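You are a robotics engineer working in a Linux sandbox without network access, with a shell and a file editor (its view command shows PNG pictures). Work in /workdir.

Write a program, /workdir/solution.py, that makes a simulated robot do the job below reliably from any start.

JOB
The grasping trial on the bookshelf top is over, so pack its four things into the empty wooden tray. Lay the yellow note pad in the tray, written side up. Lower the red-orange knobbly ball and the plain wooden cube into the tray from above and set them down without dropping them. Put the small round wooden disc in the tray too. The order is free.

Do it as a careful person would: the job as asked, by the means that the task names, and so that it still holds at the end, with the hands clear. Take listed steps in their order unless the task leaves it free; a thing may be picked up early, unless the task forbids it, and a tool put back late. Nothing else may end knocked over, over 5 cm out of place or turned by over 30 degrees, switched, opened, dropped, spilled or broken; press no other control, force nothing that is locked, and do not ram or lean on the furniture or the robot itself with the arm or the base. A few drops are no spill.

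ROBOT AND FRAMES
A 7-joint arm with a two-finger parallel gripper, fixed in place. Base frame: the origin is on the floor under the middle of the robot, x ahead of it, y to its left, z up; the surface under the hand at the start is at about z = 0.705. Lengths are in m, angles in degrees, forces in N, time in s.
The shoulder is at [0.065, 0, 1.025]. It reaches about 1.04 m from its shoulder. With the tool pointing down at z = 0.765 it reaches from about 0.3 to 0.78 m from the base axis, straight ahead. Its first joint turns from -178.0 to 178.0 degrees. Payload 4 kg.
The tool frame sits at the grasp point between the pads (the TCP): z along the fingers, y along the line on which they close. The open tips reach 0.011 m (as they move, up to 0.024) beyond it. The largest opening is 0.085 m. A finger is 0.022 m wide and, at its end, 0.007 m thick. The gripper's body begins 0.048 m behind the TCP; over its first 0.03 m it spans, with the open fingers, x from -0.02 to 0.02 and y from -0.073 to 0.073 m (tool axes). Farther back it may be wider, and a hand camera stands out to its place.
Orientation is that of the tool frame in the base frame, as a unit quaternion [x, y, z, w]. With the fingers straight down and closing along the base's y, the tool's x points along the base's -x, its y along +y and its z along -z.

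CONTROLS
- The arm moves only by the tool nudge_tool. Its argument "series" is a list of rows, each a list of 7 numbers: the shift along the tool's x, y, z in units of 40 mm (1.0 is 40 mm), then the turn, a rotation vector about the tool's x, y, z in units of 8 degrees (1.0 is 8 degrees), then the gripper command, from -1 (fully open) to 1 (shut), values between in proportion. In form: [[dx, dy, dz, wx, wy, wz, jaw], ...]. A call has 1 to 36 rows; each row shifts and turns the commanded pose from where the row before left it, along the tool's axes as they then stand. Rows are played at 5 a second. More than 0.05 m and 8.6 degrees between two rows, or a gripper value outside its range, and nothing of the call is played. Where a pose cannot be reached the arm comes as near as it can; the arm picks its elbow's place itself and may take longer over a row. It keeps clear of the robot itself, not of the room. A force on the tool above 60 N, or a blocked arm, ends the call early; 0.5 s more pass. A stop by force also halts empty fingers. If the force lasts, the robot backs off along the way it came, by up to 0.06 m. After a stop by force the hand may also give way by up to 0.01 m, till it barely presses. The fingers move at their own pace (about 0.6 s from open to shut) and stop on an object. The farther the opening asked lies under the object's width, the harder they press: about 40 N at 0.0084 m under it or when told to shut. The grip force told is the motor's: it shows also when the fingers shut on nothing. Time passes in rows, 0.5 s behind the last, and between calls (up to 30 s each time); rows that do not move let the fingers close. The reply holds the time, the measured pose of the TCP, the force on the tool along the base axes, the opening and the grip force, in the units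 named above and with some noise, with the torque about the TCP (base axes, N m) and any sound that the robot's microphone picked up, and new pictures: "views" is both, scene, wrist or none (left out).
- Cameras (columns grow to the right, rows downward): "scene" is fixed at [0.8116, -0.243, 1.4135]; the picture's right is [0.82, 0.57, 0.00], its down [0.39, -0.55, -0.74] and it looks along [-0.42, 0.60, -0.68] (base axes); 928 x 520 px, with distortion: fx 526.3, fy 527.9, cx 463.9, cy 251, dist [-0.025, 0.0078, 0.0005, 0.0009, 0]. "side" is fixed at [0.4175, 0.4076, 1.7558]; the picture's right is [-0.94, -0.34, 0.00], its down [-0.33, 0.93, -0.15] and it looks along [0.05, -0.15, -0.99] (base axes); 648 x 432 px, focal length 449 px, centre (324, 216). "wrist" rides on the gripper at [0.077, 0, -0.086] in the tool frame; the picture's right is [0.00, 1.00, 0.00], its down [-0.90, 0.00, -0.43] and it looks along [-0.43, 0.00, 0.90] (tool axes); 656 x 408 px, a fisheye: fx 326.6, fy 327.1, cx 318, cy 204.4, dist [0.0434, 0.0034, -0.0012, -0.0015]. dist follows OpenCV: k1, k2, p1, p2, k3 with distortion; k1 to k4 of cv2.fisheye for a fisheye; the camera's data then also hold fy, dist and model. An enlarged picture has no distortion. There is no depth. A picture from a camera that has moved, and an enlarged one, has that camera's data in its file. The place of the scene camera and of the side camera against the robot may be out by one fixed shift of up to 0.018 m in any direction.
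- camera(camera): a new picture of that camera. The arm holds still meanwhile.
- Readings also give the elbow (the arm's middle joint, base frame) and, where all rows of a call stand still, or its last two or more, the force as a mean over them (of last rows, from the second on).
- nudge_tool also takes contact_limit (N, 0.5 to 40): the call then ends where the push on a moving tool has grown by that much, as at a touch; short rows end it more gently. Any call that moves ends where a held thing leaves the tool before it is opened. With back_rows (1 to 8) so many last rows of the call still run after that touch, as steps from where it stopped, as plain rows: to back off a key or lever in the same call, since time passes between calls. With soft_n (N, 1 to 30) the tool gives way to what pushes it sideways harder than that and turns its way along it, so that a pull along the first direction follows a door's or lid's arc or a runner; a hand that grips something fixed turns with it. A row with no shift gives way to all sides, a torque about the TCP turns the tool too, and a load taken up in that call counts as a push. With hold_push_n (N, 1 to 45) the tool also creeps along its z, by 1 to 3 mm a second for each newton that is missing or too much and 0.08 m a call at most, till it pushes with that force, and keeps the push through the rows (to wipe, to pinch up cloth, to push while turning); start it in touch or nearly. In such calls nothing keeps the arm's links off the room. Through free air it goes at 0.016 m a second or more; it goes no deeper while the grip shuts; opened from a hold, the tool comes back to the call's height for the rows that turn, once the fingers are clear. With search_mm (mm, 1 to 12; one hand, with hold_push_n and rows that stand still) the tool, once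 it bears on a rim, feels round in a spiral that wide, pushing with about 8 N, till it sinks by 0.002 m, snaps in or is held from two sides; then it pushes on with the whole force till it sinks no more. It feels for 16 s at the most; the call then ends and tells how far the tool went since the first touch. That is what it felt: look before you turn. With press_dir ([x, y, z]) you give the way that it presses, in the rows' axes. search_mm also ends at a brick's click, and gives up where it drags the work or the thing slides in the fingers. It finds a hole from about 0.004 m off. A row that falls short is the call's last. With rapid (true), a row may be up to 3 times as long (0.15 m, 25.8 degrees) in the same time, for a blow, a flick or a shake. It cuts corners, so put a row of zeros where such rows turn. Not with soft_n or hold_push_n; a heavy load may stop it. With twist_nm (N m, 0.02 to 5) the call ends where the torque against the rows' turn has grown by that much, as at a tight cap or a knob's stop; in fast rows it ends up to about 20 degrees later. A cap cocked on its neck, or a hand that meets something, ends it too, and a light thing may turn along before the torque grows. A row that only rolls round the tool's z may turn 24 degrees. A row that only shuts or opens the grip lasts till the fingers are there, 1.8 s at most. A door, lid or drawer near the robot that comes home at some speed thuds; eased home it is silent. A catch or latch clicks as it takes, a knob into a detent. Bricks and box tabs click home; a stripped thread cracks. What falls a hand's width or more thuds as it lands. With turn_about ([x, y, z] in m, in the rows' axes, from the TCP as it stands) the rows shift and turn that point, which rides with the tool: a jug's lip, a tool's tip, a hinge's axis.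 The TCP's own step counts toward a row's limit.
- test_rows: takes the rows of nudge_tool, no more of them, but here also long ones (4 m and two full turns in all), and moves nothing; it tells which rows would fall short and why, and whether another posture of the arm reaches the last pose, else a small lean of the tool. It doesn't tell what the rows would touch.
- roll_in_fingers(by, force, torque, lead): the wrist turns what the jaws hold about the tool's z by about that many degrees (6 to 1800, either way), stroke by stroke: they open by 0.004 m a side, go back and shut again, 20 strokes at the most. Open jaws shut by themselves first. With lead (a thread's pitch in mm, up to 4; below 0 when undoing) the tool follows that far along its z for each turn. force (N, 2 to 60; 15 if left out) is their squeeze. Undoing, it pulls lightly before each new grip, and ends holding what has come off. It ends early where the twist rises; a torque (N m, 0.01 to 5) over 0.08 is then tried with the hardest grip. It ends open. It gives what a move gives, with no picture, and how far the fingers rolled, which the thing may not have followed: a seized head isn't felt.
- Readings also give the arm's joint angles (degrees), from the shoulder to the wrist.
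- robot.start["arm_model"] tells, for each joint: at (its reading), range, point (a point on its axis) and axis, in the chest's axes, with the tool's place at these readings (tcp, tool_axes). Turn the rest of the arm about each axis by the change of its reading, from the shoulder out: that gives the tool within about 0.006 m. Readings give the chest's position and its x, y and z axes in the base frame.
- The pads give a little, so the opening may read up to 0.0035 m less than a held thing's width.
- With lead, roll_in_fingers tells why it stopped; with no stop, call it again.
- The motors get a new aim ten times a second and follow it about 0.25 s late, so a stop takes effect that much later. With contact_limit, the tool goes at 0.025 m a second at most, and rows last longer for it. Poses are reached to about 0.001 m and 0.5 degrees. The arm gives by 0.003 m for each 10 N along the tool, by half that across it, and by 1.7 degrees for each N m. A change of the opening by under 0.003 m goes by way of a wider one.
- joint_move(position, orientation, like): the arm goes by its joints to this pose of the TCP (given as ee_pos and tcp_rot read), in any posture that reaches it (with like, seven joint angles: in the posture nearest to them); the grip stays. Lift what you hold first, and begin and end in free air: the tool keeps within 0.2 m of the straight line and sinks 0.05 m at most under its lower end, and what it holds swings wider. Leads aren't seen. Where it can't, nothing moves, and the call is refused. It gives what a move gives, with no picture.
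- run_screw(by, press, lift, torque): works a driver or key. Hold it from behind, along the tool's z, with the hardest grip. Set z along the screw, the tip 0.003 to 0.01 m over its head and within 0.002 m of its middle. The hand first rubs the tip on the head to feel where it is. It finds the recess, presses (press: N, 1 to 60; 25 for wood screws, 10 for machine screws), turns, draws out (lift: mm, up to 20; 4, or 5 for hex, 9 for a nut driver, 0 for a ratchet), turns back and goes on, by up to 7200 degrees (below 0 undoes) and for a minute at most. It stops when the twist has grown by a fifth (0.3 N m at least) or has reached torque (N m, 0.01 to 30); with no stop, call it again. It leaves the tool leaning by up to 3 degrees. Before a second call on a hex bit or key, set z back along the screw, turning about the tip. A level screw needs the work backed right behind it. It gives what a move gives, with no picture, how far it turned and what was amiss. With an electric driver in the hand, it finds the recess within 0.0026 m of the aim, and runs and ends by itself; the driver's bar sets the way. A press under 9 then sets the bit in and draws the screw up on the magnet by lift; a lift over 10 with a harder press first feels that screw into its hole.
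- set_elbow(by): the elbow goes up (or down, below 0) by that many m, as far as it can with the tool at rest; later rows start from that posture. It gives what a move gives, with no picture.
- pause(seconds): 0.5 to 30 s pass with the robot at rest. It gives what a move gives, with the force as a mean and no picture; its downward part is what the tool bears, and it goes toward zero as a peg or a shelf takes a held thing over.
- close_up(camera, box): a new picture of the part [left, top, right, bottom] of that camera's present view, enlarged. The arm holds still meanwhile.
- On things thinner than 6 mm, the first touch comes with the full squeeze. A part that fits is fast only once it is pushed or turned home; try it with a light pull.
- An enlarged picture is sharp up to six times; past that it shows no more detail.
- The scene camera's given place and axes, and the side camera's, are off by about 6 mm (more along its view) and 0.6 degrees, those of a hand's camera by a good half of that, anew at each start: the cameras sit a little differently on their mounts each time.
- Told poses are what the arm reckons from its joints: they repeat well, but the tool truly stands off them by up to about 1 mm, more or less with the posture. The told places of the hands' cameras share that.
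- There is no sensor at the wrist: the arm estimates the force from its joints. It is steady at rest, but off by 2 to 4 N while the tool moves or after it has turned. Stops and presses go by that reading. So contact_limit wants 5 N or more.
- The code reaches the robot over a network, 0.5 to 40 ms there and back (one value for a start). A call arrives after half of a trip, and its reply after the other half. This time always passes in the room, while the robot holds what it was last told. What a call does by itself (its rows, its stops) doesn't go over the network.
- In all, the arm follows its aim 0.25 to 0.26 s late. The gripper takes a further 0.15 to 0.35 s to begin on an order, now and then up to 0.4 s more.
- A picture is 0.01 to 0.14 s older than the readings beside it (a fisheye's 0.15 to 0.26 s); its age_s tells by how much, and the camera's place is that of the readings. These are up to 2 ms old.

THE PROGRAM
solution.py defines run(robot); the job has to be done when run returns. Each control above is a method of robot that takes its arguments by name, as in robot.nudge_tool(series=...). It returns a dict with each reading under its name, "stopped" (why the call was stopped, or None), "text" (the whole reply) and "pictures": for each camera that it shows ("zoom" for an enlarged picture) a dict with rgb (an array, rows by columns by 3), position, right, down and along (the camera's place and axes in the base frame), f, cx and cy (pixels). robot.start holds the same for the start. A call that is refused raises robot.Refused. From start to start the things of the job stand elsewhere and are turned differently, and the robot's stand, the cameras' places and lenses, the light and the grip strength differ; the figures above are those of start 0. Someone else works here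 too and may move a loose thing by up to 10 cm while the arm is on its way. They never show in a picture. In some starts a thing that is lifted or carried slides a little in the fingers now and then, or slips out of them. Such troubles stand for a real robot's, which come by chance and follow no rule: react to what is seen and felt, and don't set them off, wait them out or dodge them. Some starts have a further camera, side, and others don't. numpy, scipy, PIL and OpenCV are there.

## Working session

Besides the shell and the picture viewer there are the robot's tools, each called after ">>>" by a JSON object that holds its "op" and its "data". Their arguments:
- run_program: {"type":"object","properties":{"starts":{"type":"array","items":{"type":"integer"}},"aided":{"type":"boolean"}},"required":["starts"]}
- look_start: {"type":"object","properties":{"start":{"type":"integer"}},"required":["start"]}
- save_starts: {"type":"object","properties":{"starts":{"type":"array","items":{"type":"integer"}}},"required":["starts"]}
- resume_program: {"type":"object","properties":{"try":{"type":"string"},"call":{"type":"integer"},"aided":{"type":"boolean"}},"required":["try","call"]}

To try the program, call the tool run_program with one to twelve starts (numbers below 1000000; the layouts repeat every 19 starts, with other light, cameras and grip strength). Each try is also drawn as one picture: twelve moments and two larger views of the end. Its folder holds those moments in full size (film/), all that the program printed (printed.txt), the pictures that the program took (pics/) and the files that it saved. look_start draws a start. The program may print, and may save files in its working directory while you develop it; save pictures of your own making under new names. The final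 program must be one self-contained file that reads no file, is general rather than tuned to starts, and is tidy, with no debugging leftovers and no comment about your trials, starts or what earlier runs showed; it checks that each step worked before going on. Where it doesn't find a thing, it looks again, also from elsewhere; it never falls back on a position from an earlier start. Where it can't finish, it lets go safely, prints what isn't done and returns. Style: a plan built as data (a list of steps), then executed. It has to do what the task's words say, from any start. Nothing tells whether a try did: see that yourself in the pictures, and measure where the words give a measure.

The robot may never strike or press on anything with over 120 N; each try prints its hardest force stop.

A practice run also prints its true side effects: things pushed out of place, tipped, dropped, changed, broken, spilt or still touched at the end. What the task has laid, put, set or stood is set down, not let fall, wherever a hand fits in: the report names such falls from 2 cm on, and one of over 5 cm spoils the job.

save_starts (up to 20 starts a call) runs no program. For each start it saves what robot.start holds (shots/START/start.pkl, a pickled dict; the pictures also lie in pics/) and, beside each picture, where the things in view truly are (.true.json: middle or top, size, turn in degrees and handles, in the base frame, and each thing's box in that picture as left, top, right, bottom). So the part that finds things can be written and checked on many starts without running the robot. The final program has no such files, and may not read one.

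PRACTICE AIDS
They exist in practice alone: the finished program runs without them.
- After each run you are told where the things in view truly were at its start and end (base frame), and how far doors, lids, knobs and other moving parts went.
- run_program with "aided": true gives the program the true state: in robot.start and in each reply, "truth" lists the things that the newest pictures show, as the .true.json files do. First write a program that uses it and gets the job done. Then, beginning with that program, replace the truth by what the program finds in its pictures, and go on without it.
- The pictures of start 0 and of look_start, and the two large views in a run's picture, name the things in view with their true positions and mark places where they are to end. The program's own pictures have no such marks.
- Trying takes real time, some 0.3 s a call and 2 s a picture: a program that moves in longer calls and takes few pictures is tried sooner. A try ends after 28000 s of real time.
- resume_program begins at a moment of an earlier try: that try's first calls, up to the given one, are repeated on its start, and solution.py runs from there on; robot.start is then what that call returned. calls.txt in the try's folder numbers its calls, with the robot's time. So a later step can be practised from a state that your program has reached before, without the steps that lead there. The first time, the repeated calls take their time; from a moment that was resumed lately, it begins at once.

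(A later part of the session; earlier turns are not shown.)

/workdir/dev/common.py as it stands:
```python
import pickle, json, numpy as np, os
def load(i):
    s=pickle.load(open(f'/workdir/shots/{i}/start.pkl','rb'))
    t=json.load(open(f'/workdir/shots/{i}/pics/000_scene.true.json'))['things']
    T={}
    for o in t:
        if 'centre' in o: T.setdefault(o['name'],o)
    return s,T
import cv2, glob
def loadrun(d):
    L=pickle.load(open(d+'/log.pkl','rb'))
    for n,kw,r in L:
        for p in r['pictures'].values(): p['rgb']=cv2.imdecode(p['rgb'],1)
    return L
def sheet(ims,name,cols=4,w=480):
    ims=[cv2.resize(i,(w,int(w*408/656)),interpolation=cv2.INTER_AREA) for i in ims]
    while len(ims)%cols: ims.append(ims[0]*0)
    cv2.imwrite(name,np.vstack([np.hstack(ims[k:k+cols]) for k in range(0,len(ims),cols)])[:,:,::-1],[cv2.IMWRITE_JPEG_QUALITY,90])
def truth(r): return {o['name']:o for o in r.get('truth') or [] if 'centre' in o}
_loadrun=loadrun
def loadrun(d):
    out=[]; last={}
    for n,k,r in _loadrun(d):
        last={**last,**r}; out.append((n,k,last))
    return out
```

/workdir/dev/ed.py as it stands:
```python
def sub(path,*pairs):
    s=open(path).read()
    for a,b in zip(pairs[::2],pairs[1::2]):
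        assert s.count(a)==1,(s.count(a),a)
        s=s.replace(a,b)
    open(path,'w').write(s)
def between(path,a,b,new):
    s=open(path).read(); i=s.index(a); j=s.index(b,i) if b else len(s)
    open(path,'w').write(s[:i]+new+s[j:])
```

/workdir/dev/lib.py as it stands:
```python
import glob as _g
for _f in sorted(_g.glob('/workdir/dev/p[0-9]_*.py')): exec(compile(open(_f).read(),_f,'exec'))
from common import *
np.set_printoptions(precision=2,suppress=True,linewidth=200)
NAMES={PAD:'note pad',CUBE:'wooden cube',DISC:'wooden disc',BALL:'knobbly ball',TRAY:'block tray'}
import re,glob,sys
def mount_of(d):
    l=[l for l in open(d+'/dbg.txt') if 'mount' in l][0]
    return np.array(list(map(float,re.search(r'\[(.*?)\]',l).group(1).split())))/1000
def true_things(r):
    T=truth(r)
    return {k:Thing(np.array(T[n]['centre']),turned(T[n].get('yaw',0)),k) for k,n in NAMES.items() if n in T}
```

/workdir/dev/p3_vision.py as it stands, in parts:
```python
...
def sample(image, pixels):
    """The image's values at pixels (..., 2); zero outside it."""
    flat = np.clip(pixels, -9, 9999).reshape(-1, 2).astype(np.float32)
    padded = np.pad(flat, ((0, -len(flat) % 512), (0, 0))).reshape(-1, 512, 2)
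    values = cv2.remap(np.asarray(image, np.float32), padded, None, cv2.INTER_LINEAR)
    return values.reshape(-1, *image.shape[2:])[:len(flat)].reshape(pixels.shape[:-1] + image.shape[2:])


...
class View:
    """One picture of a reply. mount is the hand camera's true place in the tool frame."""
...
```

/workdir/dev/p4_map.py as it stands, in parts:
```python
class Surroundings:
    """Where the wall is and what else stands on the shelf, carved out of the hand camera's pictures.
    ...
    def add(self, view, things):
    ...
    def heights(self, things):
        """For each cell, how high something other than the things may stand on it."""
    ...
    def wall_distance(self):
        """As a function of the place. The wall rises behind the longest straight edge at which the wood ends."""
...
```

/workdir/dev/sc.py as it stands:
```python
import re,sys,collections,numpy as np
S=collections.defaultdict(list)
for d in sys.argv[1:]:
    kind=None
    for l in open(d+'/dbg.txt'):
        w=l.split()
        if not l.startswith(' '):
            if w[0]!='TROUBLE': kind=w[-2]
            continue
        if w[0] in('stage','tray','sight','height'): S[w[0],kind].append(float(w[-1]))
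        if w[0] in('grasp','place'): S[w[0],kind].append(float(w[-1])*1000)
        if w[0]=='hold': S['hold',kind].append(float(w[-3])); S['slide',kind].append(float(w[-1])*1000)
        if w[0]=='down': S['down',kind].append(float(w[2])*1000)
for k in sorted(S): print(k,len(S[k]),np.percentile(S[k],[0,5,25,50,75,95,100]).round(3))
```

>>> {"op": "run_program", "data": {"starts": [100,101,102,103,104,105,106,107,108,109,110,111], "aided": true}}

```text
start 100: the program ran to its end; ended at 188 s after 125 calls; force stops 0; side effects: none; picture: runs/010_start100/film.png
truly, at the start (base frame, m): note pad middle [0.549, 0.099, 0.71], turned -43.0 degrees; block tray top [0.425, 0.6, 0.71], turned 145.0 degrees; knobbly ball middle [0.242, 0.495, 0.736]; wooden cube middle [0.174, 0.464, 0.73], turned -100.0 degrees; wooden disc middle [0.387, 0.309, 0.716], turned 16.0 degrees; block tray middle [0.425, 0.6, 0.722], turned 145.0 degrees; axis sketch middle [0.481, 0.195, 0.705], its own corners [[0.394, 0.207, 0.705], [0.496, 0.109, 0.705], [0.567, 0.182, 0.705], [0.466, 0.281, 0.705]], 100% lying open; barrel plug middle [0.643, 0.137, 0.71], turned -94.0 degrees; adapter lead middle [0.647, 0.208, 0.71]; joystick middle [0.73, -0.039, 0.793], turned to -0.0 degrees (shut -20.0, open 20.0); power adapter middle [0.661, 0.331, 0.716], turned -19.0 degrees; supply power button middle [0.745, 0.18, 0.726], slid to -0.0 (shut 0.0, open 0.002); controller power button middle [0.756, 0.033, 0.751], slid to -0.0 (shut 0.0, open 0.002)
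truly, at the end (base frame, m): note pad middle [0.443, 0.54, 0.716], turned -35.0 degrees; block tray top [0.425, 0.6, 0.71], turned 145.0 degrees; knobbly ball middle [0.4, 0.665, 0.742]; wooden cube middle [0.484, 0.598, 0.736], turned -35.0 degrees; wooden disc middle [0.353, 0.595, 0.722], turned 41.0 degrees; block tray middle [0.425, 0.6, 0.722], turned 145.0 degrees; book middle [0.276, 0.459, 0.573], turned -45.0 degrees; book middle [0.279, 0.46, 0.556], turned -44.0 degrees; book middle [0.273, 0.455, 0.533], turned -45.0 degrees; power adapter middle [0.661, 0.331, 0.716], turned -19.0 degrees; board marker middle [0.502, 0.754, 1.217], turned 45.0 degrees; square peg middle [0.04, 0.695, 0.742], turned -55.0 degrees; axis sketch middle [0.481, 0.195, 0.705], its own corners [[0.394, 0.207, 0.705], [0.496, 0.109, 0.705], [0.567, 0.182, 0.705], [0.466, 0.281, 0.705]], 100% lying open; book middle [0.271, 0.452, 0.505], turned -44.0 degrees; book middle [0.483, 0.264, 0.588], turned -40.0 degrees; power adapter cord middle [0.691, 0.549, 0.584]
truly, parts that move: joystick turns from -20 (shut) to 20 (open) degrees: -0 at the start, -0 to -0 on the way, -0 at the end; supply power button slides from 0 (shut) to 2 (open) mm: -0 at the start, -0 to -0 on the way, -0 at the end; controller power button slides from 0 (shut) to 2 (open) mm: -0 at the start, -0 to -0 on the way, -0 at the end; controller auto button slides from 0 (shut) to 2 (open) mm: -0 at the start, -0 to -0 on the way, -0 at the end; controller zero button slides from 0 (shut) to 2 (open) mm: -0 at the start, -0 to -0 on the way, -0 at the end
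All four things are in the tray.
cpu 36.0

start 101: the program ran to its end; ended at 189 s after 119 calls; force stops 0; side effects: none; picture: runs/010_start101/film.png
truly, at the start (base frame, m): note pad middle [0.588, 0.047, 0.71], turned -64.0 degrees; block tray top [0.444, 0.627, 0.71], turned 145.0 degrees; knobbly ball middle [0.242, 0.495, 0.736]; wooden cube middle [0.302, 0.35, 0.73], turned -35.0 degrees; wooden disc middle [0.331, 0.448, 0.716], turned 10.0 degrees; block tray middle [0.444, 0.627, 0.722], turned 145.0 degrees; joystick middle [0.73, -0.039, 0.793], turned to -0.0 degrees (shut -20.0, open 20.0); barrel plug middle [0.643, 0.137, 0.71], turned -94.0 degrees; controller power button middle [0.756, 0.033, 0.751], slid to -0.0 (shut 0.0, open 0.002); controller auto button middle [0.773, 0.021, 0.751], slid to -0.0 (shut 0.0, open 0.002); joystick controller middle [0.753, -0.007, 0.734], turned -36.0 degrees; axis sketch middle [0.481, 0.195, 0.705], its own corners [[0.394, 0.207, 0.705], [0.496, 0.109, 0.705], [0.567, 0.182, 0.705], [0.466, 0.281, 0.705]], 100% lying open; controller zero button middle [0.789, 0.009, 0.751], slid to -0.0 (shut 0.0, open 0.002); adapter lead middle [0.647, 0.208, 0.71]; power supply box middle [0.765, 0.257, 0.731], turned -33.0 degrees; power adapter middle [0.661, 0.331, 0.716], turned -19.0 degrees
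truly, at the end (base frame, m): note pad middle [0.463, 0.566, 0.716], turned -35.0 degrees; block tray top [0.444, 0.627, 0.71], turned 145.0 degrees; knobbly ball middle [0.515, 0.606, 0.742]; wooden cube middle [0.458, 0.657, 0.736], turned 10.0 degrees; wooden disc middle [0.372, 0.622, 0.722], turned 20.0 degrees; block tray middle [0.444, 0.627, 0.722], turned 145.0 degrees; power adapter middle [0.661, 0.331, 0.716], turned -19.0 degrees; board marker middle [0.502, 0.754, 1.217], turned 45.0 degrees; marker cap middle [0.637, 0.602, 1.217], turned 45.0 degrees; axis sketch middle [0.481, 0.195, 0.705], its own corners [[0.394, 0.207, 0.705], [0.496, 0.109, 0.705], [0.567, 0.182, 0.705], [0.466, 0.281, 0.705]], 100% lying open; square peg middle [0.04, 0.695, 0.742], turned -55.0 degrees; board marker middle [0.633, 0.64, 1.217], turned -135.0 degrees; power adapter cord middle [0.691, 0.549, 0.584]; marker cap middle [0.46, 0.795, 1.217], turned 45.0 degrees; power adapter plug middle [0.685, 0.641, 0.56], turned -45.0 degrees; marker cap middle [0.669, 0.604, 1.217], turned -135.0 degrees
truly, parts that move: joystick turns from -20 (shut) to 20 (open) degrees: -0 at the start, -0 to -0 on the way, -0 at the end; controller power button slides from 0 (shut) to 2 (open) mm: -0 at the start, -0 to -0 on the way, -0 at the end; controller auto button slides from 0 (shut) to 2 (open) mm: -0 at the start, -0 to -0 on the way, -0 at the end; controller zero button slides from 0 (shut) to 2 (open) mm: -0 at the start, -0 to -0 on the way, -0 at the end; supply power button slides from 0 (shut) to 2 (open) mm: -0 at the start, -0 to -0 on the way, -0 at the end
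All four things are in the tray.
cpu 44.4

start 102: the program ran to its end; ended at 182 s after 121 calls; force stops 0; side effects: none; picture: runs/010_start102/film.png
truly, at the start (base frame, m): note pad middle [0.588, -0.003, 0.71], turned 173.0 degrees; block tray top [0.433, 0.556, 0.71], turned 118.0 degrees; knobbly ball middle [0.242, 0.425, 0.736]; wooden cube middle [0.328, 0.265, 0.73], turned 144.0 degrees; wooden disc middle [0.54, 0.359, 0.716], turned -89.0 degrees; block tray middle [0.433, 0.556, 0.722], turned 118.0 degrees; axis sketch middle [0.481, 0.124, 0.705], its own corners [[0.394, 0.137, 0.705], [0.496, 0.038, 0.705], [0.567, 0.111, 0.705], [0.466, 0.21, 0.705]], 100% lying open; power adapter middle [0.661, 0.261, 0.716], turned -19.0 degrees; adapter lead middle [0.647, 0.137, 0.71]; book middle [0.479, 0.192, 0.608], turned -40.0 degrees; barrel plug middle [0.643, 0.066, 0.71], turned -94.0 degrees; book middle [0.483, 0.193, 0.588], turned -40.0 degrees; book middle [0.282, 0.391, 0.633], turned -44.0 degrees; book middle [0.468, 0.187, 0.568], turned -50.0 degrees; book middle [0.284, 0.393, 0.6], turned -45.0 degrees; power supply box middle [0.765, 0.186, 0.731], turned -33.0 degrees
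truly, at the end (base frame, m): note pad middle [0.419, 0.485, 0.716], turned -152.0 degrees; block tray top [0.433, 0.556, 0.71], turned 118.0 degrees; knobbly ball middle [0.429, 0.615, 0.742]; wooden cube middle [0.498, 0.529, 0.736], turned 88.0 degrees; wooden disc middle [0.366, 0.585, 0.722], turned -61.0 degrees; block tray middle [0.433, 0.556, 0.722], turned 118.0 degrees; book middle [0.282, 0.391, 0.633], turned -44.0 degrees; book middle [0.284, 0.393, 0.6], turned -45.0 degrees; book middle [0.276, 0.388, 0.573], turned -45.0 degrees; book middle [0.279, 0.39, 0.556], turned -44.0 degrees; power adapter middle [0.661, 0.261, 0.716], turned -19.0 degrees; book middle [0.273, 0.385, 0.533], turned -45.0 degrees; power adapter cord middle [0.691, 0.478, 0.584]; board marker middle [0.678, 0.49, 1.217], turned 45.0 degrees; book middle [0.271, 0.381, 0.505], turned -44.0 degrees; power adapter plug middle [0.685, 0.57, 0.56], turned -45.0 degrees
truly, parts that move: joystick turns from -20 (shut) to 20 (open) degrees: -0 at the start, -0 to -0 on the way, -0 at the end; controller power button slides from 0 (shut) to 2 (open) mm: -0 at the start, -0 to -0 on the way, -0 at the end; controller auto button slides from 0 (shut) to 2 (open) mm: -0 at the start, -0 to -0 on the way, -0 at the end; supply power button slides from 0 (shut) to 2 (open) mm: -0 at the start, -0 to -0 on the way, -0 at the end; controller zero button slides from 0 (shut) to 2 (open) mm: -0 at the start, -0 to -0 on the way, -0 at the end
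All four things are in the tray.
cpu 34.1

start 103: the program ran to its end; ended at 187 s after 125 calls; force stops 0; side effects: none; picture: runs/010_start103/film.png
truly, at the start (base frame, m): note pad middle [0.549, 0.098, 0.71], turned -43.0 degrees; block tray top [0.409, 0.636, 0.71], turned 58.0 degrees; knobbly ball middle [0.242, 0.495, 0.736]; wooden cube middle [0.289, 0.395, 0.73], turned 46.0 degrees; wooden disc middle [0.586, 0.408, 0.716], turned -133.0 degrees; block tray middle [0.409, 0.636, 0.722], turned 58.0 degrees; square peg middle [0.1, 0.68, 0.742], turned -55.0 degrees; square peg middle [0.023, 0.716, 0.742], turned -25.0 degrees
truly, at the end (base frame, m): note pad middle [0.416, 0.572, 0.716], turned -122.0 degrees; block tray top [0.409, 0.636, 0.71], turned 58.0 degrees; knobbly ball middle [0.392, 0.682, 0.742]; wooden cube middle [0.466, 0.652, 0.736], turned 103.0 degrees; wooden disc middle [0.345, 0.616, 0.722], turned -45.0 degrees; block tray middle [0.409, 0.636, 0.722], turned 58.0 degrees; book middle [0.282, 0.461, 0.633], turned -45.0 degrees; book middle [0.284, 0.464, 0.6], turned -45.0 degrees; square peg middle [0.1, 0.68, 0.742], turned -55.0 degrees; book middle [0.276, 0.459, 0.573], turned -45.0 degrees; book middle [0.279, 0.46, 0.556], turned -45.0 degrees; book middle [0.273, 0.455, 0.533], turned -46.0 degrees; board marker middle [0.502, 0.754, 1.217], turned 45.0 degrees; square peg middle [0.023, 0.716, 0.742], turned -25.0 degrees; power adapter middle [0.661, 0.331, 0.716], turned -19.0 degrees; book middle [0.271, 0.452, 0.505], turned -44.0 degrees
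truly, parts that move: joystick turns from -20 (shut) to 20 (open) degrees: -0 at the start, -0 to -0 on the way, -0 at the end; controller power button slides from 0 (shut) to 2 (open) mm: -0 at the start, -0 to -0 on the way, -0 at the end; supply power button slides from 0 (shut) to 2 (open) mm: -0 at the start, -0 to -0 on the way, -0 at the end; controller auto button slides from 0 (shut) to 2 (open) mm: -0 at the start, -0 to -0 on the way, -0 at the end; controller zero button slides from 0 (shut) to 2 (open) mm: -0 at the start, -0 to -0 on the way, -0 at the end
All four things are in the tray.
cpu 36.4

start 104: the program ran to its end; ended at 231 s after 142 calls; force stops 0; side effects: none; picture: runs/010_start104/film.png
truly, at the start (base frame, m): note pad middle [0.623, 0.026, 0.71], turned -52.0 degrees; block tray top [0.488, 0.588, 0.71], turned 136.0 degrees; knobbly ball middle [0.277, 0.46, 0.736]; wooden cube middle [0.561, 0.336, 0.73], turned -70.0 degrees; wooden disc middle [0.261, 0.349, 0.716], turned 91.0 degrees; block tray middle [0.488, 0.588, 0.722], turned 136.0 degrees; square peg middle [0.177, 0.558, 0.742], turned -55.0 degrees; square peg middle [0.099, 0.593, 0.742], turned -25.0 degrees; book middle [0.319, 0.428, 0.6], turned -45.0 degrees; book middle [0.312, 0.424, 0.573], turned -45.0 degrees; peg board middle [-0.035, 0.699, 0.722], turned -45.0 degrees; book middle [0.315, 0.425, 0.556], turned -44.0 degrees; book middle [0.308, 0.42, 0.533], turned -45.0 degrees
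truly, at the end (base frame, m): note pad middle [0.496, 0.521, 0.716], turned -44.0 degrees; block tray top [0.488, 0.588, 0.71], turned 136.0 degrees; knobbly ball middle [0.544, 0.563, 0.742]; wooden cube middle [0.492, 0.61, 0.736], turned 2.0 degrees; wooden disc middle [0.417, 0.595, 0.722], turned 92.0 degrees; block tray middle [0.488, 0.588, 0.722], turned 136.0 degrees; square peg middle [0.177, 0.558, 0.742], turned -55.0 degrees; book middle [0.319, 0.428, 0.6], turned -45.0 degrees; book middle [0.312, 0.424, 0.573], turned -45.0 degrees; book middle [0.315, 0.425, 0.556], turned -44.0 degrees; square peg middle [0.099, 0.593, 0.742], turned -25.0 degrees; power adapter middle [0.696, 0.296, 0.716], turned -19.0 degrees; book middle [0.308, 0.42, 0.533], turned -45.0 degrees; power adapter cord middle [0.727, 0.513, 0.584]; axis sketch middle [0.516, 0.159, 0.705], its own corners [[0.43, 0.172, 0.705], [0.531, 0.073, 0.705], [0.602, 0.147, 0.705], [0.501, 0.245, 0.705]], 100% lying open; book middle [0.306, 0.417, 0.505], turned -44.0 degrees
truly, parts that move: joystick turns from -20 (shut) to 20 (open) degrees: -0 at the start, -0 to -0 on the way, -0 at the end; controller power button slides from 0 (shut) to 2 (open) mm: -0 at the start, -0 to -0 on the way, -0 at the end; controller auto button slides from 0 (shut) to 2 (open) mm: -0 at the start, -0 to -0 on the way, -0 at the end; controller zero button slides from 0 (shut) to 2 (open) mm: -0 at the start, -0 to -0 on the way, -0 at the end; supply power button slides from 0 (shut) to 2 (open) mm: -0 at the start, -0 to -0 on the way, -0 at the end
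TROUBLE grasp note pad 31.8 it has moved
All four things are in the tray.
cpu 56.6

start 105: the program crashed; ended at 180 s after 121 calls; force stops 0; side effects: none; picture: runs/010_start105/film.png
truly, at the start (base frame, m): note pad middle [0.558, 0.009, 0.71], turned -125.0 degrees; block tray top [0.35, 0.593, 0.71], turned 126.0 degrees; knobbly ball middle [0.207, 0.46, 0.736]; wooden cube middle [0.228, 0.351, 0.73], turned -36.0 degrees; wooden disc middle [0.399, 0.25, 0.716], turned 134.0 degrees; block tray middle [0.35, 0.593, 0.722], turned 126.0 degrees; axis sketch middle [0.445, 0.159, 0.705], its own corners [[0.359, 0.172, 0.705], [0.46, 0.073, 0.705], [0.532, 0.146, 0.705], [0.43, 0.245, 0.705]], 100% lying open; barrel plug middle [0.608, 0.101, 0.71], turned -94.0 degrees; adapter lead middle [0.612, 0.172, 0.71]; joystick middle [0.694, -0.074, 0.793], turned to -0.0 degrees (shut -20.0, open 20.0); controller power button middle [0.721, -0.003, 0.751], slid to -0.0 (shut 0.0, open 0.002); supply power button middle [0.71, 0.145, 0.726], slid to -0.0 (shut 0.0, open 0.002); power adapter middle [0.625, 0.296, 0.716], turned -19.0 degrees; controller auto button middle [0.737, -0.015, 0.751], slid to -0.0 (shut 0.0, open 0.002); power supply box middle [0.729, 0.222, 0.731], turned -33.0 degrees; joystick controller middle [0.718, -0.042, 0.734], turned -36.0 degrees
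truly, at the end (base frame, m): note pad middle [0.346, 0.519, 0.716], turned -54.0 degrees; block tray top [0.35, 0.593, 0.71], turned 126.0 degrees; knobbly ball middle [0.353, 0.656, 0.742]; wooden cube middle [0.415, 0.57, 0.736], turned -54.0 degrees; wooden disc middle [0.281, 0.612, 0.722], turned 170.0 degrees; block tray middle [0.35, 0.593, 0.722], turned 126.0 degrees; square peg middle [0.099, 0.679, 0.742], turned -55.0 degrees; square peg middle [0.021, 0.714, 0.742], turned -25.0 degrees; board marker middle [0.467, 0.719, 1.217], turned 45.0 degrees; power adapter middle [0.625, 0.296, 0.716], turned -19.0 degrees; board marker middle [0.598, 0.604, 1.217], turned -135.0 degrees; marker cap middle [0.601, 0.567, 1.217], turned 45.0 degrees; axis sketch middle [0.445, 0.159, 0.705], its own corners [[0.359, 0.172, 0.705], [0.46, 0.073, 0.705], [0.532, 0.146, 0.705], [0.43, 0.245, 0.705]], 100% lying open; marker cap middle [0.634, 0.568, 1.217], turned -135.0 degrees
truly, parts that move: joystick turns from -20 (shut) to 20 (open) degrees: -0 at the start, -0 to -0 on the way, -0 at the end; controller power button slides from 0 (shut) to 2 (open) mm: -0 at the start, -0 to -0 on the way, -0 at the end; supply power button slides from 0 (shut) to 2 (open) mm: -0 at the start, -0 to -0 on the way, -0 at the end; controller auto button slides from 0 (shut) to 2 (open) mm: -0 at the start, -0 to -0 on the way, -0 at the end; controller zero button slides from 0 (shut) to 2 (open) mm: -0 at the start, -0 to -0 on the way, -0 at the end
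cpu 32.1
Traceback (most recent call last):
  File "solution.py", line 1067, in run
    _run(W())
    ~~~~^^^^^
  File "solution.py", line 1034, in run
    step.action(packer, step.kind)
    ~~~~~~~~~~~^^^^^^^^^^^^^^^^^^^
  File "solution.py", line 982, in confirm
    view, finds = self.search(TRAY)
                  ~~~~~~~~~~~^^^^^^
  File "solution.py", line 823, in search
    view, finds = self.look_down_at(place)
                  ~~~~~~~~~~~~~~~~~^^^^^^^
  File "solution.py", line 800, in look_down_at
    self.surroundings.add(view, [thing for thing in finds.values() if thing.score > SURE] + self.standing())
    ~~~~~~~~~~~~~~~~~~~~~^^^^^^^^^^^^^^^^^^^^^^^^^^^^^^^^^^^^^^^^^^^^^^^^^^^^^^^^^^^^^^^^^^^^^^^^^^^^^^^^^^^
  File "solution.py", line 506, in add
    self.covered[nearer] = view.at(harmless, self.cells[nearer]) < 0.5
                           ~~~~~~~^^^^^^^^^^^^^^^^^^^^^^^^^^^^^^
  File "solution.py", line 314, in at
    return sample(image, self.project(points))
  File "solution.py", line 260, in sample
    values = cv2.remap(np.asarray(image, np.float32), padded, None, cv2.INTER_LINEAR)
cv2.error: OpenCV(4.12.0) /io/opencv/modules/imgproc/src/imgwarp.cpp:1703: error: (-215:Assertion failed) !_map1.empty() in function 'remap'

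start 106: the program ran to its end; ended at 186 s after 125 calls; force stops 0; side effects: none; picture: runs/010_start106/film.png
truly, at the start (base frame, m): note pad middle [0.652, 0.079, 0.71], turned -162.0 degrees; block tray top [0.473, 0.591, 0.71], turned -141.0 degrees; knobbly ball middle [0.313, 0.495, 0.736]; wooden cube middle [0.383, 0.395, 0.73], turned 170.0 degrees; wooden disc middle [0.59, 0.328, 0.716], turned 121.0 degrees; block tray middle [0.473, 0.591, 0.722], turned -141.0 degrees; axis sketch middle [0.551, 0.195, 0.705], its own corners [[0.465, 0.207, 0.705], [0.566, 0.109, 0.705], [0.638, 0.182, 0.705], [0.536, 0.281, 0.705]], 100% lying open; adapter lead middle [0.718, 0.208, 0.71]; power adapter middle [0.731, 0.331, 0.716], turned -19.0 degrees; barrel plug middle [0.714, 0.137, 0.71], turned -94.0 degrees
truly, at the end (base frame, m): note pad middle [0.456, 0.528, 0.716], turned -52.0 degrees; block tray top [0.473, 0.591, 0.71], turned -141.0 degrees; knobbly ball middle [0.459, 0.649, 0.742]; wooden cube middle [0.537, 0.602, 0.736], turned 129.0 degrees; wooden disc middle [0.4, 0.592, 0.722], turned -171.0 degrees; block tray middle [0.473, 0.591, 0.722], turned -141.0 degrees; square peg middle [0.186, 0.696, 0.742], turned -55.0 degrees; book middle [0.343, 0.456, 0.533], turned -45.0 degrees; book middle [0.341, 0.452, 0.505], turned -44.0 degrees; power adapter middle [0.731, 0.331, 0.716], turned -19.0 degrees; axis sketch middle [0.551, 0.195, 0.705], its own corners [[0.465, 0.207, 0.705], [0.566, 0.109, 0.705], [0.638, 0.182, 0.705], [0.536, 0.281, 0.705]], 100% lying open; square peg middle [0.109, 0.731, 0.742], turned -25.0 degrees; book middle [0.343, 0.454, 0.484], turned -45.0 degrees; book middle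 [0.539, 0.258, 0.568], turned -50.0 degrees; board marker middle [0.573, 0.754, 1.217], turned 45.0 degrees; book middle [0.519, 0.263, 0.548], turned -45.0 degrees
truly, parts that move: joystick turns from -20 (shut) to 20 (open) degrees: -0 at the start, -0 to -0 on the way, -0 at the end; controller power button slides from 0 (shut) to 2 (open) mm: -0 at the start, -0 to -0 on the way, -0 at the end; controller auto button slides from 0 (shut) to 2 (open) mm: -0 at the start, -0 to -0 on the way, -0 at the end; controller zero button slides from 0 (shut) to 2 (open) mm: -0 at the start, -0 to -0 on the way, -0 at the end; supply power button slides from 0 (shut) to 2 (open) mm: -0 at the start, -0 to -0 on the way, -0 at the end
All four things are in the tray.
cpu 37.7

start 107: the program ran to its end; ended at 177 s after 119 calls; force stops 0; side effects: none; picture: runs/010_start107/film.png
truly, at the start (base frame, m): note pad middle [0.629, 0.012, 0.71], turned 65.0 degrees; block tray top [0.433, 0.538, 0.71], turned -53.0 degrees; knobbly ball middle [0.277, 0.46, 0.736]; wooden cube middle [0.414, 0.22, 0.73], turned 102.0 degrees; wooden disc middle [0.363, 0.383, 0.716], turned -22.0 degrees; block tray middle [0.433, 0.538, 0.722], turned -53.0 degrees; axis sketch middle [0.516, 0.159, 0.705], its own corners [[0.43, 0.172, 0.705], [0.531, 0.073, 0.705], [0.602, 0.147, 0.705], [0.501, 0.245, 0.705]], 100% lying open; adapter lead middle [0.683, 0.172, 0.71]; barrel plug middle [0.678, 0.101, 0.71], turned -94.0 degrees; power adapter middle [0.696, 0.296, 0.716], turned -19.0 degrees; supply power button middle [0.781, 0.145, 0.726], slid to -0.0 (shut 0.0, open 0.002); power supply box middle [0.8, 0.222, 0.731], turned -33.0 degrees
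truly, at the end (base frame, m): note pad middle [0.431, 0.473, 0.716], turned 127.0 degrees; block tray top [0.433, 0.538, 0.71], turned -53.0 degrees; knobbly ball middle [0.427, 0.607, 0.742]; wooden cube middle [0.502, 0.519, 0.736], turned 126.0 degrees; wooden disc middle [0.362, 0.556, 0.722], turned -16.0 degrees; block tray middle [0.433, 0.538, 0.722], turned -53.0 degrees; square peg middle [0.058, 0.567, 0.742], turned -55.0 degrees; power adapter middle [0.696, 0.296, 0.716], turned -19.0 degrees; axis sketch middle [0.516, 0.159, 0.705], its own corners [[0.43, 0.172, 0.705], [0.531, 0.073, 0.705], [0.602, 0.147, 0.705], [0.501, 0.245, 0.705]], 100% lying open; marker cap middle [0.672, 0.567, 1.217], turned 45.0 degrees; board marker middle [0.668, 0.604, 1.217], turned -135.0 degrees; power adapter cord middle [0.727, 0.513, 0.584]
truly, parts that move: supply power button slides from 0 (shut) to 2 (open) mm: -0 at the start, -0 to -0 on the way, -0 at the end; joystick turns from -20 (shut) to 20 (open) degrees: -0 at the start, -0 to -0 on the way, -0 at the end; controller power button slides from 0 (shut) to 2 (open) mm: -0 at the start, -0 to -0 on the way, -0 at the end; controller auto button slides from 0 (shut) to 2 (open) mm: -0 at the start, -0 to -0 on the way, -0 at the end; controller zero button slides from 0 (shut) to 2 (open) mm: -0 at the start, -0 to -0 on the way, -0 at the end
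All four things are in the tray.
cpu 32.8

start 108: the program ran to its end; ended at 181 s after 121 calls; force stops 0; side effects: none; picture: runs/010_start108/film.png
truly, at the start (base frame, m): note pad middle [0.641, 0.068, 0.71], turned 164.0 degrees; block tray top [0.421, 0.648, 0.71], turned 43.0 degrees; knobbly ball middle [0.277, 0.531, 0.736]; wooden cube middle [0.31, 0.436, 0.73], turned -85.0 degrees; wooden disc middle [0.393, 0.338, 0.716], turned -79.0 degrees; block tray middle [0.421, 0.648, 0.722], turned 43.0 degrees; square peg middle [0.047, 0.759, 0.742], turned -55.0 degrees
truly, at the end (base frame, m): note pad middle [0.41, 0.586, 0.716], turned -48.0 degrees; block tray top [0.421, 0.648, 0.71], turned 42.0 degrees; knobbly ball middle [0.41, 0.709, 0.742]; wooden cube middle [0.485, 0.662, 0.736], turned -138.0 degrees; wooden disc middle [0.349, 0.643, 0.722], turned -37.0 degrees; block tray middle [0.421, 0.648, 0.722], turned 42.0 degrees; book middle [0.312, 0.494, 0.573], turned -45.0 degrees; book middle [0.315, 0.496, 0.556], turned -45.0 degrees; book middle [0.308, 0.491, 0.533], turned -46.0 degrees; book middle [0.306, 0.487, 0.505], turned -44.0 degrees; square peg middle [0.047, 0.759, 0.742], turned -55.0 degrees; power adapter middle [0.696, 0.367, 0.716], turned -19.0 degrees; book middle [0.308, 0.489, 0.484], turned -45.0 degrees; axis sketch middle [0.516, 0.23, 0.705], its own corners [[0.43, 0.243, 0.705], [0.531, 0.144, 0.705], [0.602, 0.217, 0.705], [0.501, 0.316, 0.705]], 100% lying open; book middle [0.503, 0.293, 0.568], turned -50.0 degrees; marker cap middle [0.672, 0.637, 1.217], turned 45.0 degrees
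truly, parts that move: joystick turns from -20 (shut) to 20 (open) degrees: -0 at the start, -0 to -0 on the way, -0 at the end; controller power button slides from 0 (shut) to 2 (open) mm: -0 at the start, -0 to -0 on the way, -0 at the end; controller auto button slides from 0 (shut) to 2 (open) mm: -0 at the start, -0 to -0 on the way, -0 at the end; controller zero button slides from 0 (shut) to 2 (open) mm: -0 at the start, -0 to -0 on the way, -0 at the end; supply power button slides from 0 (shut) to 2 (open) mm: -0 at the start, -0 to -0 on the way, -0 at the end
All four things are in the tray.
cpu 33.6

start 109: the program ran to its end; ended at 181 s after 117 calls; force stops 0; side effects: none; picture: runs/010_start109/film.png
truly, at the start (base frame, m): note pad middle [0.619, -0.033, 0.71], turned -159.0 degrees; block tray top [0.373, 0.587, 0.71], turned 45.0 degrees; knobbly ball middle [0.242, 0.425, 0.736]; wooden cube middle [0.175, 0.448, 0.73], turned -104.0 degrees; wooden disc middle [0.425, 0.325, 0.716], turned 171.0 degrees; block tray middle [0.373, 0.587, 0.722], turned 45.0 degrees; axis sketch middle [0.481, 0.124, 0.705], its own corners [[0.394, 0.137, 0.705], [0.496, 0.038, 0.705], [0.567, 0.111, 0.705], [0.466, 0.21, 0.705]], 100% lying open; barrel plug middle [0.643, 0.066, 0.71], turned -94.0 degrees; adapter lead middle [0.647, 0.137, 0.71]; joystick middle [0.73, -0.11, 0.793], turned to -0.0 degrees (shut -20.0, open 20.0); controller power button middle [0.757, -0.039, 0.751], slid to -0.0 (shut 0.0, open 0.002); supply power button middle [0.745, 0.109, 0.726], slid to -0.0 (shut 0.0, open 0.002); controller auto button middle [0.773, -0.05, 0.751], slid to -0.0 (shut 0.0, open 0.002); joystick controller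 middle [0.753, -0.078, 0.734], turned -36.0 degrees; power adapter middle [0.661, 0.26, 0.716], turned -19.0 degrees; controller zero button middle [0.789, -0.062, 0.751], slid to -0.0 (shut 0.0, open 0.002)
truly, at the end (base frame, m): note pad middle [0.365, 0.525, 0.716], turned -45.0 degrees; block tray top [0.373, 0.587, 0.71], turned 45.0 degrees; knobbly ball middle [0.378, 0.645, 0.742]; wooden cube middle [0.436, 0.586, 0.736], turned -165.0 degrees; wooden disc middle [0.302, 0.579, 0.722], turned -130.0 degrees; block tray middle [0.373, 0.587, 0.722], turned 45.0 degrees; square peg middle [0.027, 0.536, 0.742], turned -55.0 degrees; board marker middle [0.502, 0.683, 1.217], turned 45.0 degrees; marker cap middle [0.461, 0.724, 1.217], turned 45.0 degrees; square peg middle [-0.051, 0.571, 0.742], turned -25.0 degrees; board marker middle [0.633, 0.569, 1.217], turned -135.0 degrees; marker cap middle [0.637, 0.531, 1.217], turned 45.0 degrees
truly, parts that move: joystick turns from -20 (shut) to 20 (open) degrees: -0 at the start, -0 to -0 on the way, -0 at the end; controller power button slides from 0 (shut) to 2 (open) mm: -0 at the start, -0 to -0 on the way, -0 at the end; supply power button slides from 0 (shut) to 2 (open) mm: -0 at the start, -0 to -0 on the way, -0 at the end; controller auto button slides from 0 (shut) to 2 (open) mm: -0 at the start, -0 to -0 on the way, -0 at the end; controller zero button slides from 0 (shut) to 2 (open) mm: -0 at the start, -0 to -0 on the way, -0 at the end
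All four things are in the tray.
cpu 31.5

start 110: the program ran to its end; ended at 228 s after 138 calls; force stops 0; side effects: none; picture: runs/010_start110/film.png
truly, at the start (base frame, m): note pad middle [0.611, 0.023, 0.71], turned 42.0 degrees; block tray top [0.464, 0.602, 0.71], turned 119.0 degrees; knobbly ball middle [0.277, 0.46, 0.736]; wooden cube middle [0.306, 0.329, 0.73], turned 109.0 degrees; wooden disc middle [0.527, 0.345, 0.716], turned -54.0 degrees; block tray middle [0.464, 0.602, 0.722], turned 119.0 degrees; axis sketch middle [0.516, 0.159, 0.705], its own corners [[0.43, 0.172, 0.705], [0.531, 0.073, 0.705], [0.602, 0.147, 0.705], [0.501, 0.245, 0.705]], 100% lying open; barrel plug middle [0.678, 0.101, 0.71], turned -94.0 degrees; joystick middle [0.765, -0.074, 0.793], turned to -0.0 degrees (shut -20.0, open 20.0); adapter lead middle [0.683, 0.172, 0.71]; controller power button middle [0.792, -0.003, 0.751], slid to -0.0 (shut 0.0, open 0.002); controller auto button middle [0.808, -0.015, 0.751], slid to -0.0 (shut 0.0, open 0.002); joystick controller middle [0.788, -0.042, 0.734], turned -36.0 degrees; controller zero button middle [0.824, -0.026, 0.751], slid to -0.0 (shut 0.0, open 0.002); power adapter middle [0.696, 0.296, 0.716], turned -19.0 degrees; power supply box middle [0.8, 0.222, 0.731], turned -33.0 degrees
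truly, at the end (base frame, m): note pad middle [0.454, 0.539, 0.716], turned -61.0 degrees; block tray top [0.464, 0.602, 0.71], turned 119.0 degrees; knobbly ball middle [0.453, 0.648, 0.742]; wooden cube middle [0.526, 0.557, 0.736], turned 104.0 degrees; wooden disc middle [0.398, 0.63, 0.722], turned -25.0 degrees; block tray middle [0.464, 0.602, 0.722], turned 119.0 degrees; square peg middle [0.139, 0.596, 0.742], turned -55.0 degrees; board marker middle [0.537, 0.719, 1.217], turned 45.0 degrees; power adapter middle [0.696, 0.296, 0.716], turned -19.0 degrees; square peg middle [0.061, 0.631, 0.742], turned -25.0 degrees; marker cap middle [0.496, 0.76, 1.217], turned 45.0 degrees; board marker middle [0.668, 0.604, 1.217], turned -135.0 degrees; marker cap middle [0.672, 0.567, 1.217], turned 45.0 degrees; power adapter cord middle [0.727, 0.513, 0.584]; axis sketch middle [0.516, 0.159, 0.705], its own corners [[0.43, 0.172, 0.705], [0.531, 0.073, 0.705], [0.602, 0.147, 0.705], [0.501, 0.245, 0.705]], 100% lying open; power adapter plug middle [0.721, 0.605, 0.56], turned -45.0 degrees
truly, parts that move: joystick turns from -20 (shut) to 20 (open) degrees: -0 at the start, -0 to -0 on the way, -0 at the end; controller power button slides from 0 (shut) to 2 (open) mm: -0 at the start, -0 to -0 on the way, -0 at the end; controller auto button slides from 0 (shut) to 2 (open) mm: -0 at the start, -0 to -0 on the way, -0 at the end; controller zero button slides from 0 (shut) to 2 (open) mm: -0 at the start, -0 to -0 on the way, -0 at the end; supply power button slides from 0 (shut) to 2 (open) mm: -0 at the start, -0 to -0 on the way, -0 at the end
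TROUBLE grasp note pad 37.8 it has moved
All four things are in the tray.
cpu 48.4

start 111: the program ran to its end; ended at 176 s after 121 calls; force stops 0; side effects: none; picture: runs/010_start111/film.png
truly, at the start (base frame, m): note pad middle [0.593, -0.022, 0.71], turned 162.0 degrees; block tray top [0.423, 0.54, 0.71], turned -57.0 degrees; knobbly ball middle [0.242, 0.425, 0.736]; wooden cube middle [0.305, 0.342, 0.73], turned 123.0 degrees; wooden disc middle [0.375, 0.289, 0.716], turned -129.0 degrees; block tray middle [0.423, 0.54, 0.722], turned -57.0 degrees; square peg middle [0.044, 0.62, 0.742], turned -55.0 degrees; square peg middle [-0.033, 0.655, 0.742], turned -25.0 degrees
truly, at the end (base frame, m): note pad middle [0.414, 0.469, 0.716], turned -147.0 degrees; block tray top [0.423, 0.54, 0.71], turned -57.0 degrees; knobbly ball middle [0.423, 0.61, 0.742]; wooden cube middle [0.487, 0.515, 0.736], turned 124.0 degrees; wooden disc middle [0.353, 0.564, 0.722], turned -65.0 degrees; block tray middle [0.423, 0.54, 0.722], turned -57.0 degrees; power adapter middle [0.661, 0.261, 0.716], turned -19.0 degrees; square peg middle [0.044, 0.62, 0.742], turned -55.0 degrees; marker cap middle [0.637, 0.532, 1.217], turned 45.0 degrees; board marker middle [0.633, 0.569, 1.217], turned -135.0 degrees; axis sketch middle [0.481, 0.124, 0.705], its own corners [[0.394, 0.137, 0.705], [0.496, 0.038, 0.705], [0.567, 0.111, 0.705], [0.466, 0.21, 0.705]], 100% lying open; power adapter cord middle [0.691, 0.478, 0.584]; marker cap middle [0.669, 0.533, 1.217], turned -135.0 degrees; board marker middle [0.678, 0.49, 1.217], turned 45.0 degrees; power adapter plug middle [0.685, 0.57, 0.56], turned -45.0 degrees
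truly, parts that move: joystick turns from -20 (shut) to 20 (open) degrees: -0 at the start, -0 to -0 on the way, -0 at the end; controller power button slides from 0 (shut) to 2 (open) mm: -0 at the start, -0 to -0 on the way, -0 at the end; controller auto button slides from 0 (shut) to 2 (open) mm: -0 at the start, -0 to -0 on the way, -0 at the end; controller zero button slides from 0 (shut) to 2 (open) mm: -0 at the start, -0 to -0 on the way, -0 at the end; supply power button slides from 0 (shut) to 2 (open) mm: -0 at the start, -0 to -0 on the way, -0 at the end
All four things are in the tray.
cpu 32.7
```

```bash
cd /workdir/dev; python3 - <<'E'
from ed import *
sub('p3_vision.py',"(0, -len(flat) % 512)","(0, 512 - len(flat) % 512)")
E
python3 ev.py ../runs/010_*; python3 sc.py ../runs/010_*; grep -A16 "^grasp wooden cube" ../runs/010_start104/dbg.txt | cut -c1-200; grep -h "  grasp\|  grip\|  place" ../runs/010_start104/dbg.txt | tail -5;  wc -l p*.py
```

```text
010_start100 
010_start101 
010_start102 
010_start103 
010_start104 #15 31.8 note pad moved [ 35. -42.   1.]; #18 37.1 note pad moved [ 8. -9. -1.]
010_start105 
010_start106 
010_start107 
010_start108 
010_start109 
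010_start110 #17 37.8 note pad moved [ 82. -31.   0.]; #42 82.9 note pad slid [ 0.  2. -1.] {'tilt': 1}
010_start111 
('down', 'ball') 12 [0.    0.55  1.7   2.15  2.85  3.645 3.7  ]
('down', 'cube') 12 [-3.7   -1.83  -0.025  0.2    0.4    2.48   4.9  ]
('down', 'disc') 12 [-0.5   -0.39  -0.025  0.     0.1    0.65   1.2  ]
('down', 'pad') 12 [-0.4   -0.18   0.2    0.45   0.6    0.745  0.8  ]
('grasp', 'ball') 12 [18.8   20.945 40.1   59.3   63.95  85.45  91.5  ]
('grasp', 'cube') 12 [13.4   15.05  25.075 34.65  51.075 87.69  87.8  ]
('grasp', 'disc') 12 [ 11.8    14.44   19.15   38.4    64.55   92.125 101.2  ]
('grasp', 'pad') 14 [17.3  24.06 29.3  36.45 68.8  78.01 82.3 ]
('height', 'ball') 12 [0.055 0.055 0.055 0.055 0.06  0.076 0.095]
('height', 'cube') 12 [0.055 0.055 0.055 0.055 0.068 0.082 0.082]
('height', 'disc') 12 [0.055 0.055 0.055 0.055 0.066 0.075 0.082]
('height', 'pad') 12 [0.055 0.055 0.055 0.055 0.059 0.087 0.107]
('hold', 'ball') 48 [0.92 0.95 0.98 0.99 0.99 0.99 0.99]
('hold', 'cube') 48 [0.57  0.634 0.715 0.785 0.83  0.87  0.89 ]
('hold', 'disc') 48 [0.57  0.734 0.798 0.86  0.89  0.92  0.93 ]
('hold', 'pad') 48 [0.83  0.878 0.94  0.95  0.96  0.97  0.97 ]
('place', 'ball') 36 [ 4.5    4.5    9.75  11.    12.275 13.45  13.9  ]
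('place', 'cube') 36 [ 2.9    2.9    9.5   11.75  12.425 19.5   19.5  ]
('place', 'disc') 36 [11.3   11.3   13.4   15.3   17.025 17.7   17.7  ]
('place', 'pad') 36 [10.1  10.1  13.9  15.65 15.9  16.1  16.1 ]
('sight', 'ball') 12 [0.91 0.91 0.97 0.98 0.98 0.98 0.98]
('sight', 'cube') 12 [0.79  0.801 0.835 0.845 0.875 0.899 0.91 ]
('sight', 'disc') 12 [0.82  0.82  0.827 0.845 0.893 0.93  0.93 ]
('sight', 'pad') 12 [0.94  0.946 0.958 0.96  0.96  0.97  0.97 ]
('slide', 'ball') 48 [0.1 0.2 0.4 0.7 0.9 1.6 2.2]
('slide', 'cube') 48 [ 0.2    0.2    0.575  0.7    0.9    3.28  13.6  ]
('slide', 'disc') 48 [0.1   0.2   0.375 0.5   0.8   1.03  1.3  ]
('slide', 'pad') 48 [0.1   0.2   0.3   0.35  0.525 0.8   0.8  ]
('stage', 'ball') 36 [0.94  0.958 0.97  0.98  0.98  0.98  0.98 ]
('stage', 'cube') 36 [0.79  0.808 0.86  0.88  0.903 0.94  0.95 ]
('stage', 'disc') 36 [0.76  0.775 0.8   0.82  0.842 0.903 0.93 ]
('stage', 'pad') 39 [0.38  0.939 0.955 0.96  0.97  0.97  0.97 ]
('tray', 'ball') 24 [0.78  0.832 0.878 0.89  0.903 0.93  0.95 ]
('tray', 'cube') 24 [0.77  0.822 0.85  0.875 0.9   0.91  0.92 ]
('tray', 'disc') 24 [0.8   0.803 0.85  0.88  0.9   0.928 0.93 ]
('tray', 'pad') 24 [0.88 0.91 0.92 0.94 0.96 0.97 0.97]
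grasp wooden cube 139.4
  grasp [0.5611 0.336  0.7364] 20 18 0.0387
  stage 143.0 [-0.4  0.2  0. ] [-26.1  -0.7  76.8] 0.95
  stage 145.2 [-0.   0.3  0. ] [-17.   -0.   52.8] 0.94
  stage 148.3 [-0.5 -0.1  0. ] [-2.5  0.3  5.4] 0.91
  grip 0.05 25.9 [41.5, 51.5, 8.6, 93.4, -5.1, 18.1, -12.0]
  sight [-3.1 -0.2  6.3] 17.2 0.89
carry wooden cube 150.2
  place [0.4922 0.6109 0.7419] [0.5578 0.5795 0.7225] 92 0.0089
  height 0.055
  hold 155.6 [-3.4 -0.3  6.7] 17.0 0.87 0.05 0.0004
  place [0.4922 0.6109 0.7419] [0.5578 0.5795 0.7225] 92 0.0089
set_down wooden cube 162.7
  hold 162.7 [-3.8  0.1  6.3] 18.0 0.83 0.05 0.0011
  tray 0.87
  place [0.4922 0.6109 0.7419] [0.5578 0.5795 0.7225] 92 0.0089
  hold 169.8 [-7.9 -2.7  1. ] 31.5 0.8 0.05 0.0136
  grasp [0.2775 0.46   0.7363] 60 12 0.0633
  grip 0.05 26.1 [64.1, 45.5, -1.5, 106.9, 6.7, 15.8, -11.6]
  place [0.5429 0.562  0.7432] [0.5577 0.5798 0.7225] 91 0.0045
  place [0.5429 0.562  0.7432] [0.5577 0.5798 0.7225] 91 0.0045
  place [0.5429 0.562  0.7432] [0.5577 0.5798 0.7225] 91 0.0045
   16 p1_head.py
  230 p2_world.py
  224 p3_vision.py
   65 p4_map.py
  110 p5_plan.py
   85 p6_arm.py
  315 p7_job.py
 1045 total
```

```bash
cd /workdir/dev; grep -A16 "  sight" ../runs/010_start110/dbg.txt | head -16| cut -c1-200; cat > t_map.py <<'E'
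from lib import *
ims=[]
for a in sys.argv[1:]:
    d,t0,t1=a.split(','); d='../runs/'+d
    L=loadrun(d); S=Surroundings(); m=mount_of(d)
    ts=[float(l.split()[1]) for l in open(d+'/dbg.txt') if l.startswith('  look')]
    things={}
    for n,k,r in L:
        if r['t']<=float(t1): things.update(true_things(r))
        if n=='camera' and 'wrist' in r['pictures'] and r['t'] in ts and float(t0)<=r['t']<=float(t1): S.add(View(r,'wrist',m),things.values())
    things=list(things.values())
    h=S.heights(things); im=np.zeros(h.shape+(3,),np.uint8); im[S.free[...,0]]=(120,80,40); im[S.wall_distance()(S.cells)<0]=(60,60,60); im[S.wood]=(160,110,60)
    im[h>0]=cv2.applyColorMap(np.uint8(h/0.15*255),cv2.COLORMAP_JET)[h>0][:,::-1]
    ims.append(cv2.resize(im[180:350,150:330],None,fx=3,fy=3,interpolation=0))
cv2.imwrite('v1.jpg',np.hstack(ims)[:,:,::-1])
E
grep "^locate\|^grasp" ../runs/010_start10[14]/dbg.txt | grep cube
```

```text
  sight [ 0.5  0.1 10.4] 0.5 0.95
carry note pad 73.6
  place [0.4532 0.5395 0.727 ] [0.4531 0.5334 0.7225] 29 0.0159
  height 0.107
  hold 76.4 [ 0.5 -0.1 10.4] 0.4 0.96 0.0759 0.0002
  place [0.4532 0.5395 0.727 ] [0.4531 0.5334 0.7225] 29 0.0159
set_down note pad 82.9
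  hold 82.9 [ 0.2 -0.4 11. ] 0.8 0.92 0.0759 0.0008
  tray 0.88
  place [0.4532 0.5395 0.727 ] [0.4531 0.5334 0.7225] 29 0.0159
  hold 88.8 [ 0.6 -0.2 10.3] 0.5 0.95 0.0759 0.0003
  tray 0.96
  hold 91.5 [ 0.5 -0.2 10.5] 0.6 0.96 0.0759 0.0003
  down True 0.0008 [0.0007 0.0006 0.0009]
confirm note pad 95.3
  look 98.0 [0.463 0.603] [('tray', [0.4632, 0.6032], 0.84), ('note pad', [0.4533, 0.5405], 0.97), ('knobbly ball', [0.2774, 0.4626], 0.47)]
../runs/010_start101/dbg.txt:locate wooden cube 94.0
../runs/010_start101/dbg.txt:grasp wooden cube 102.6
../runs/010_start104/dbg.txt:locate wooden cube 124.5
../runs/010_start104/dbg.txt:grasp wooden cube 139.4
```

```bash
cd /workdir/dev; python3 t_map.py 010_start101,94.1,102.6 010_start104,124.6,139.4 010_start110,38,68
```

```text
(no output)
```

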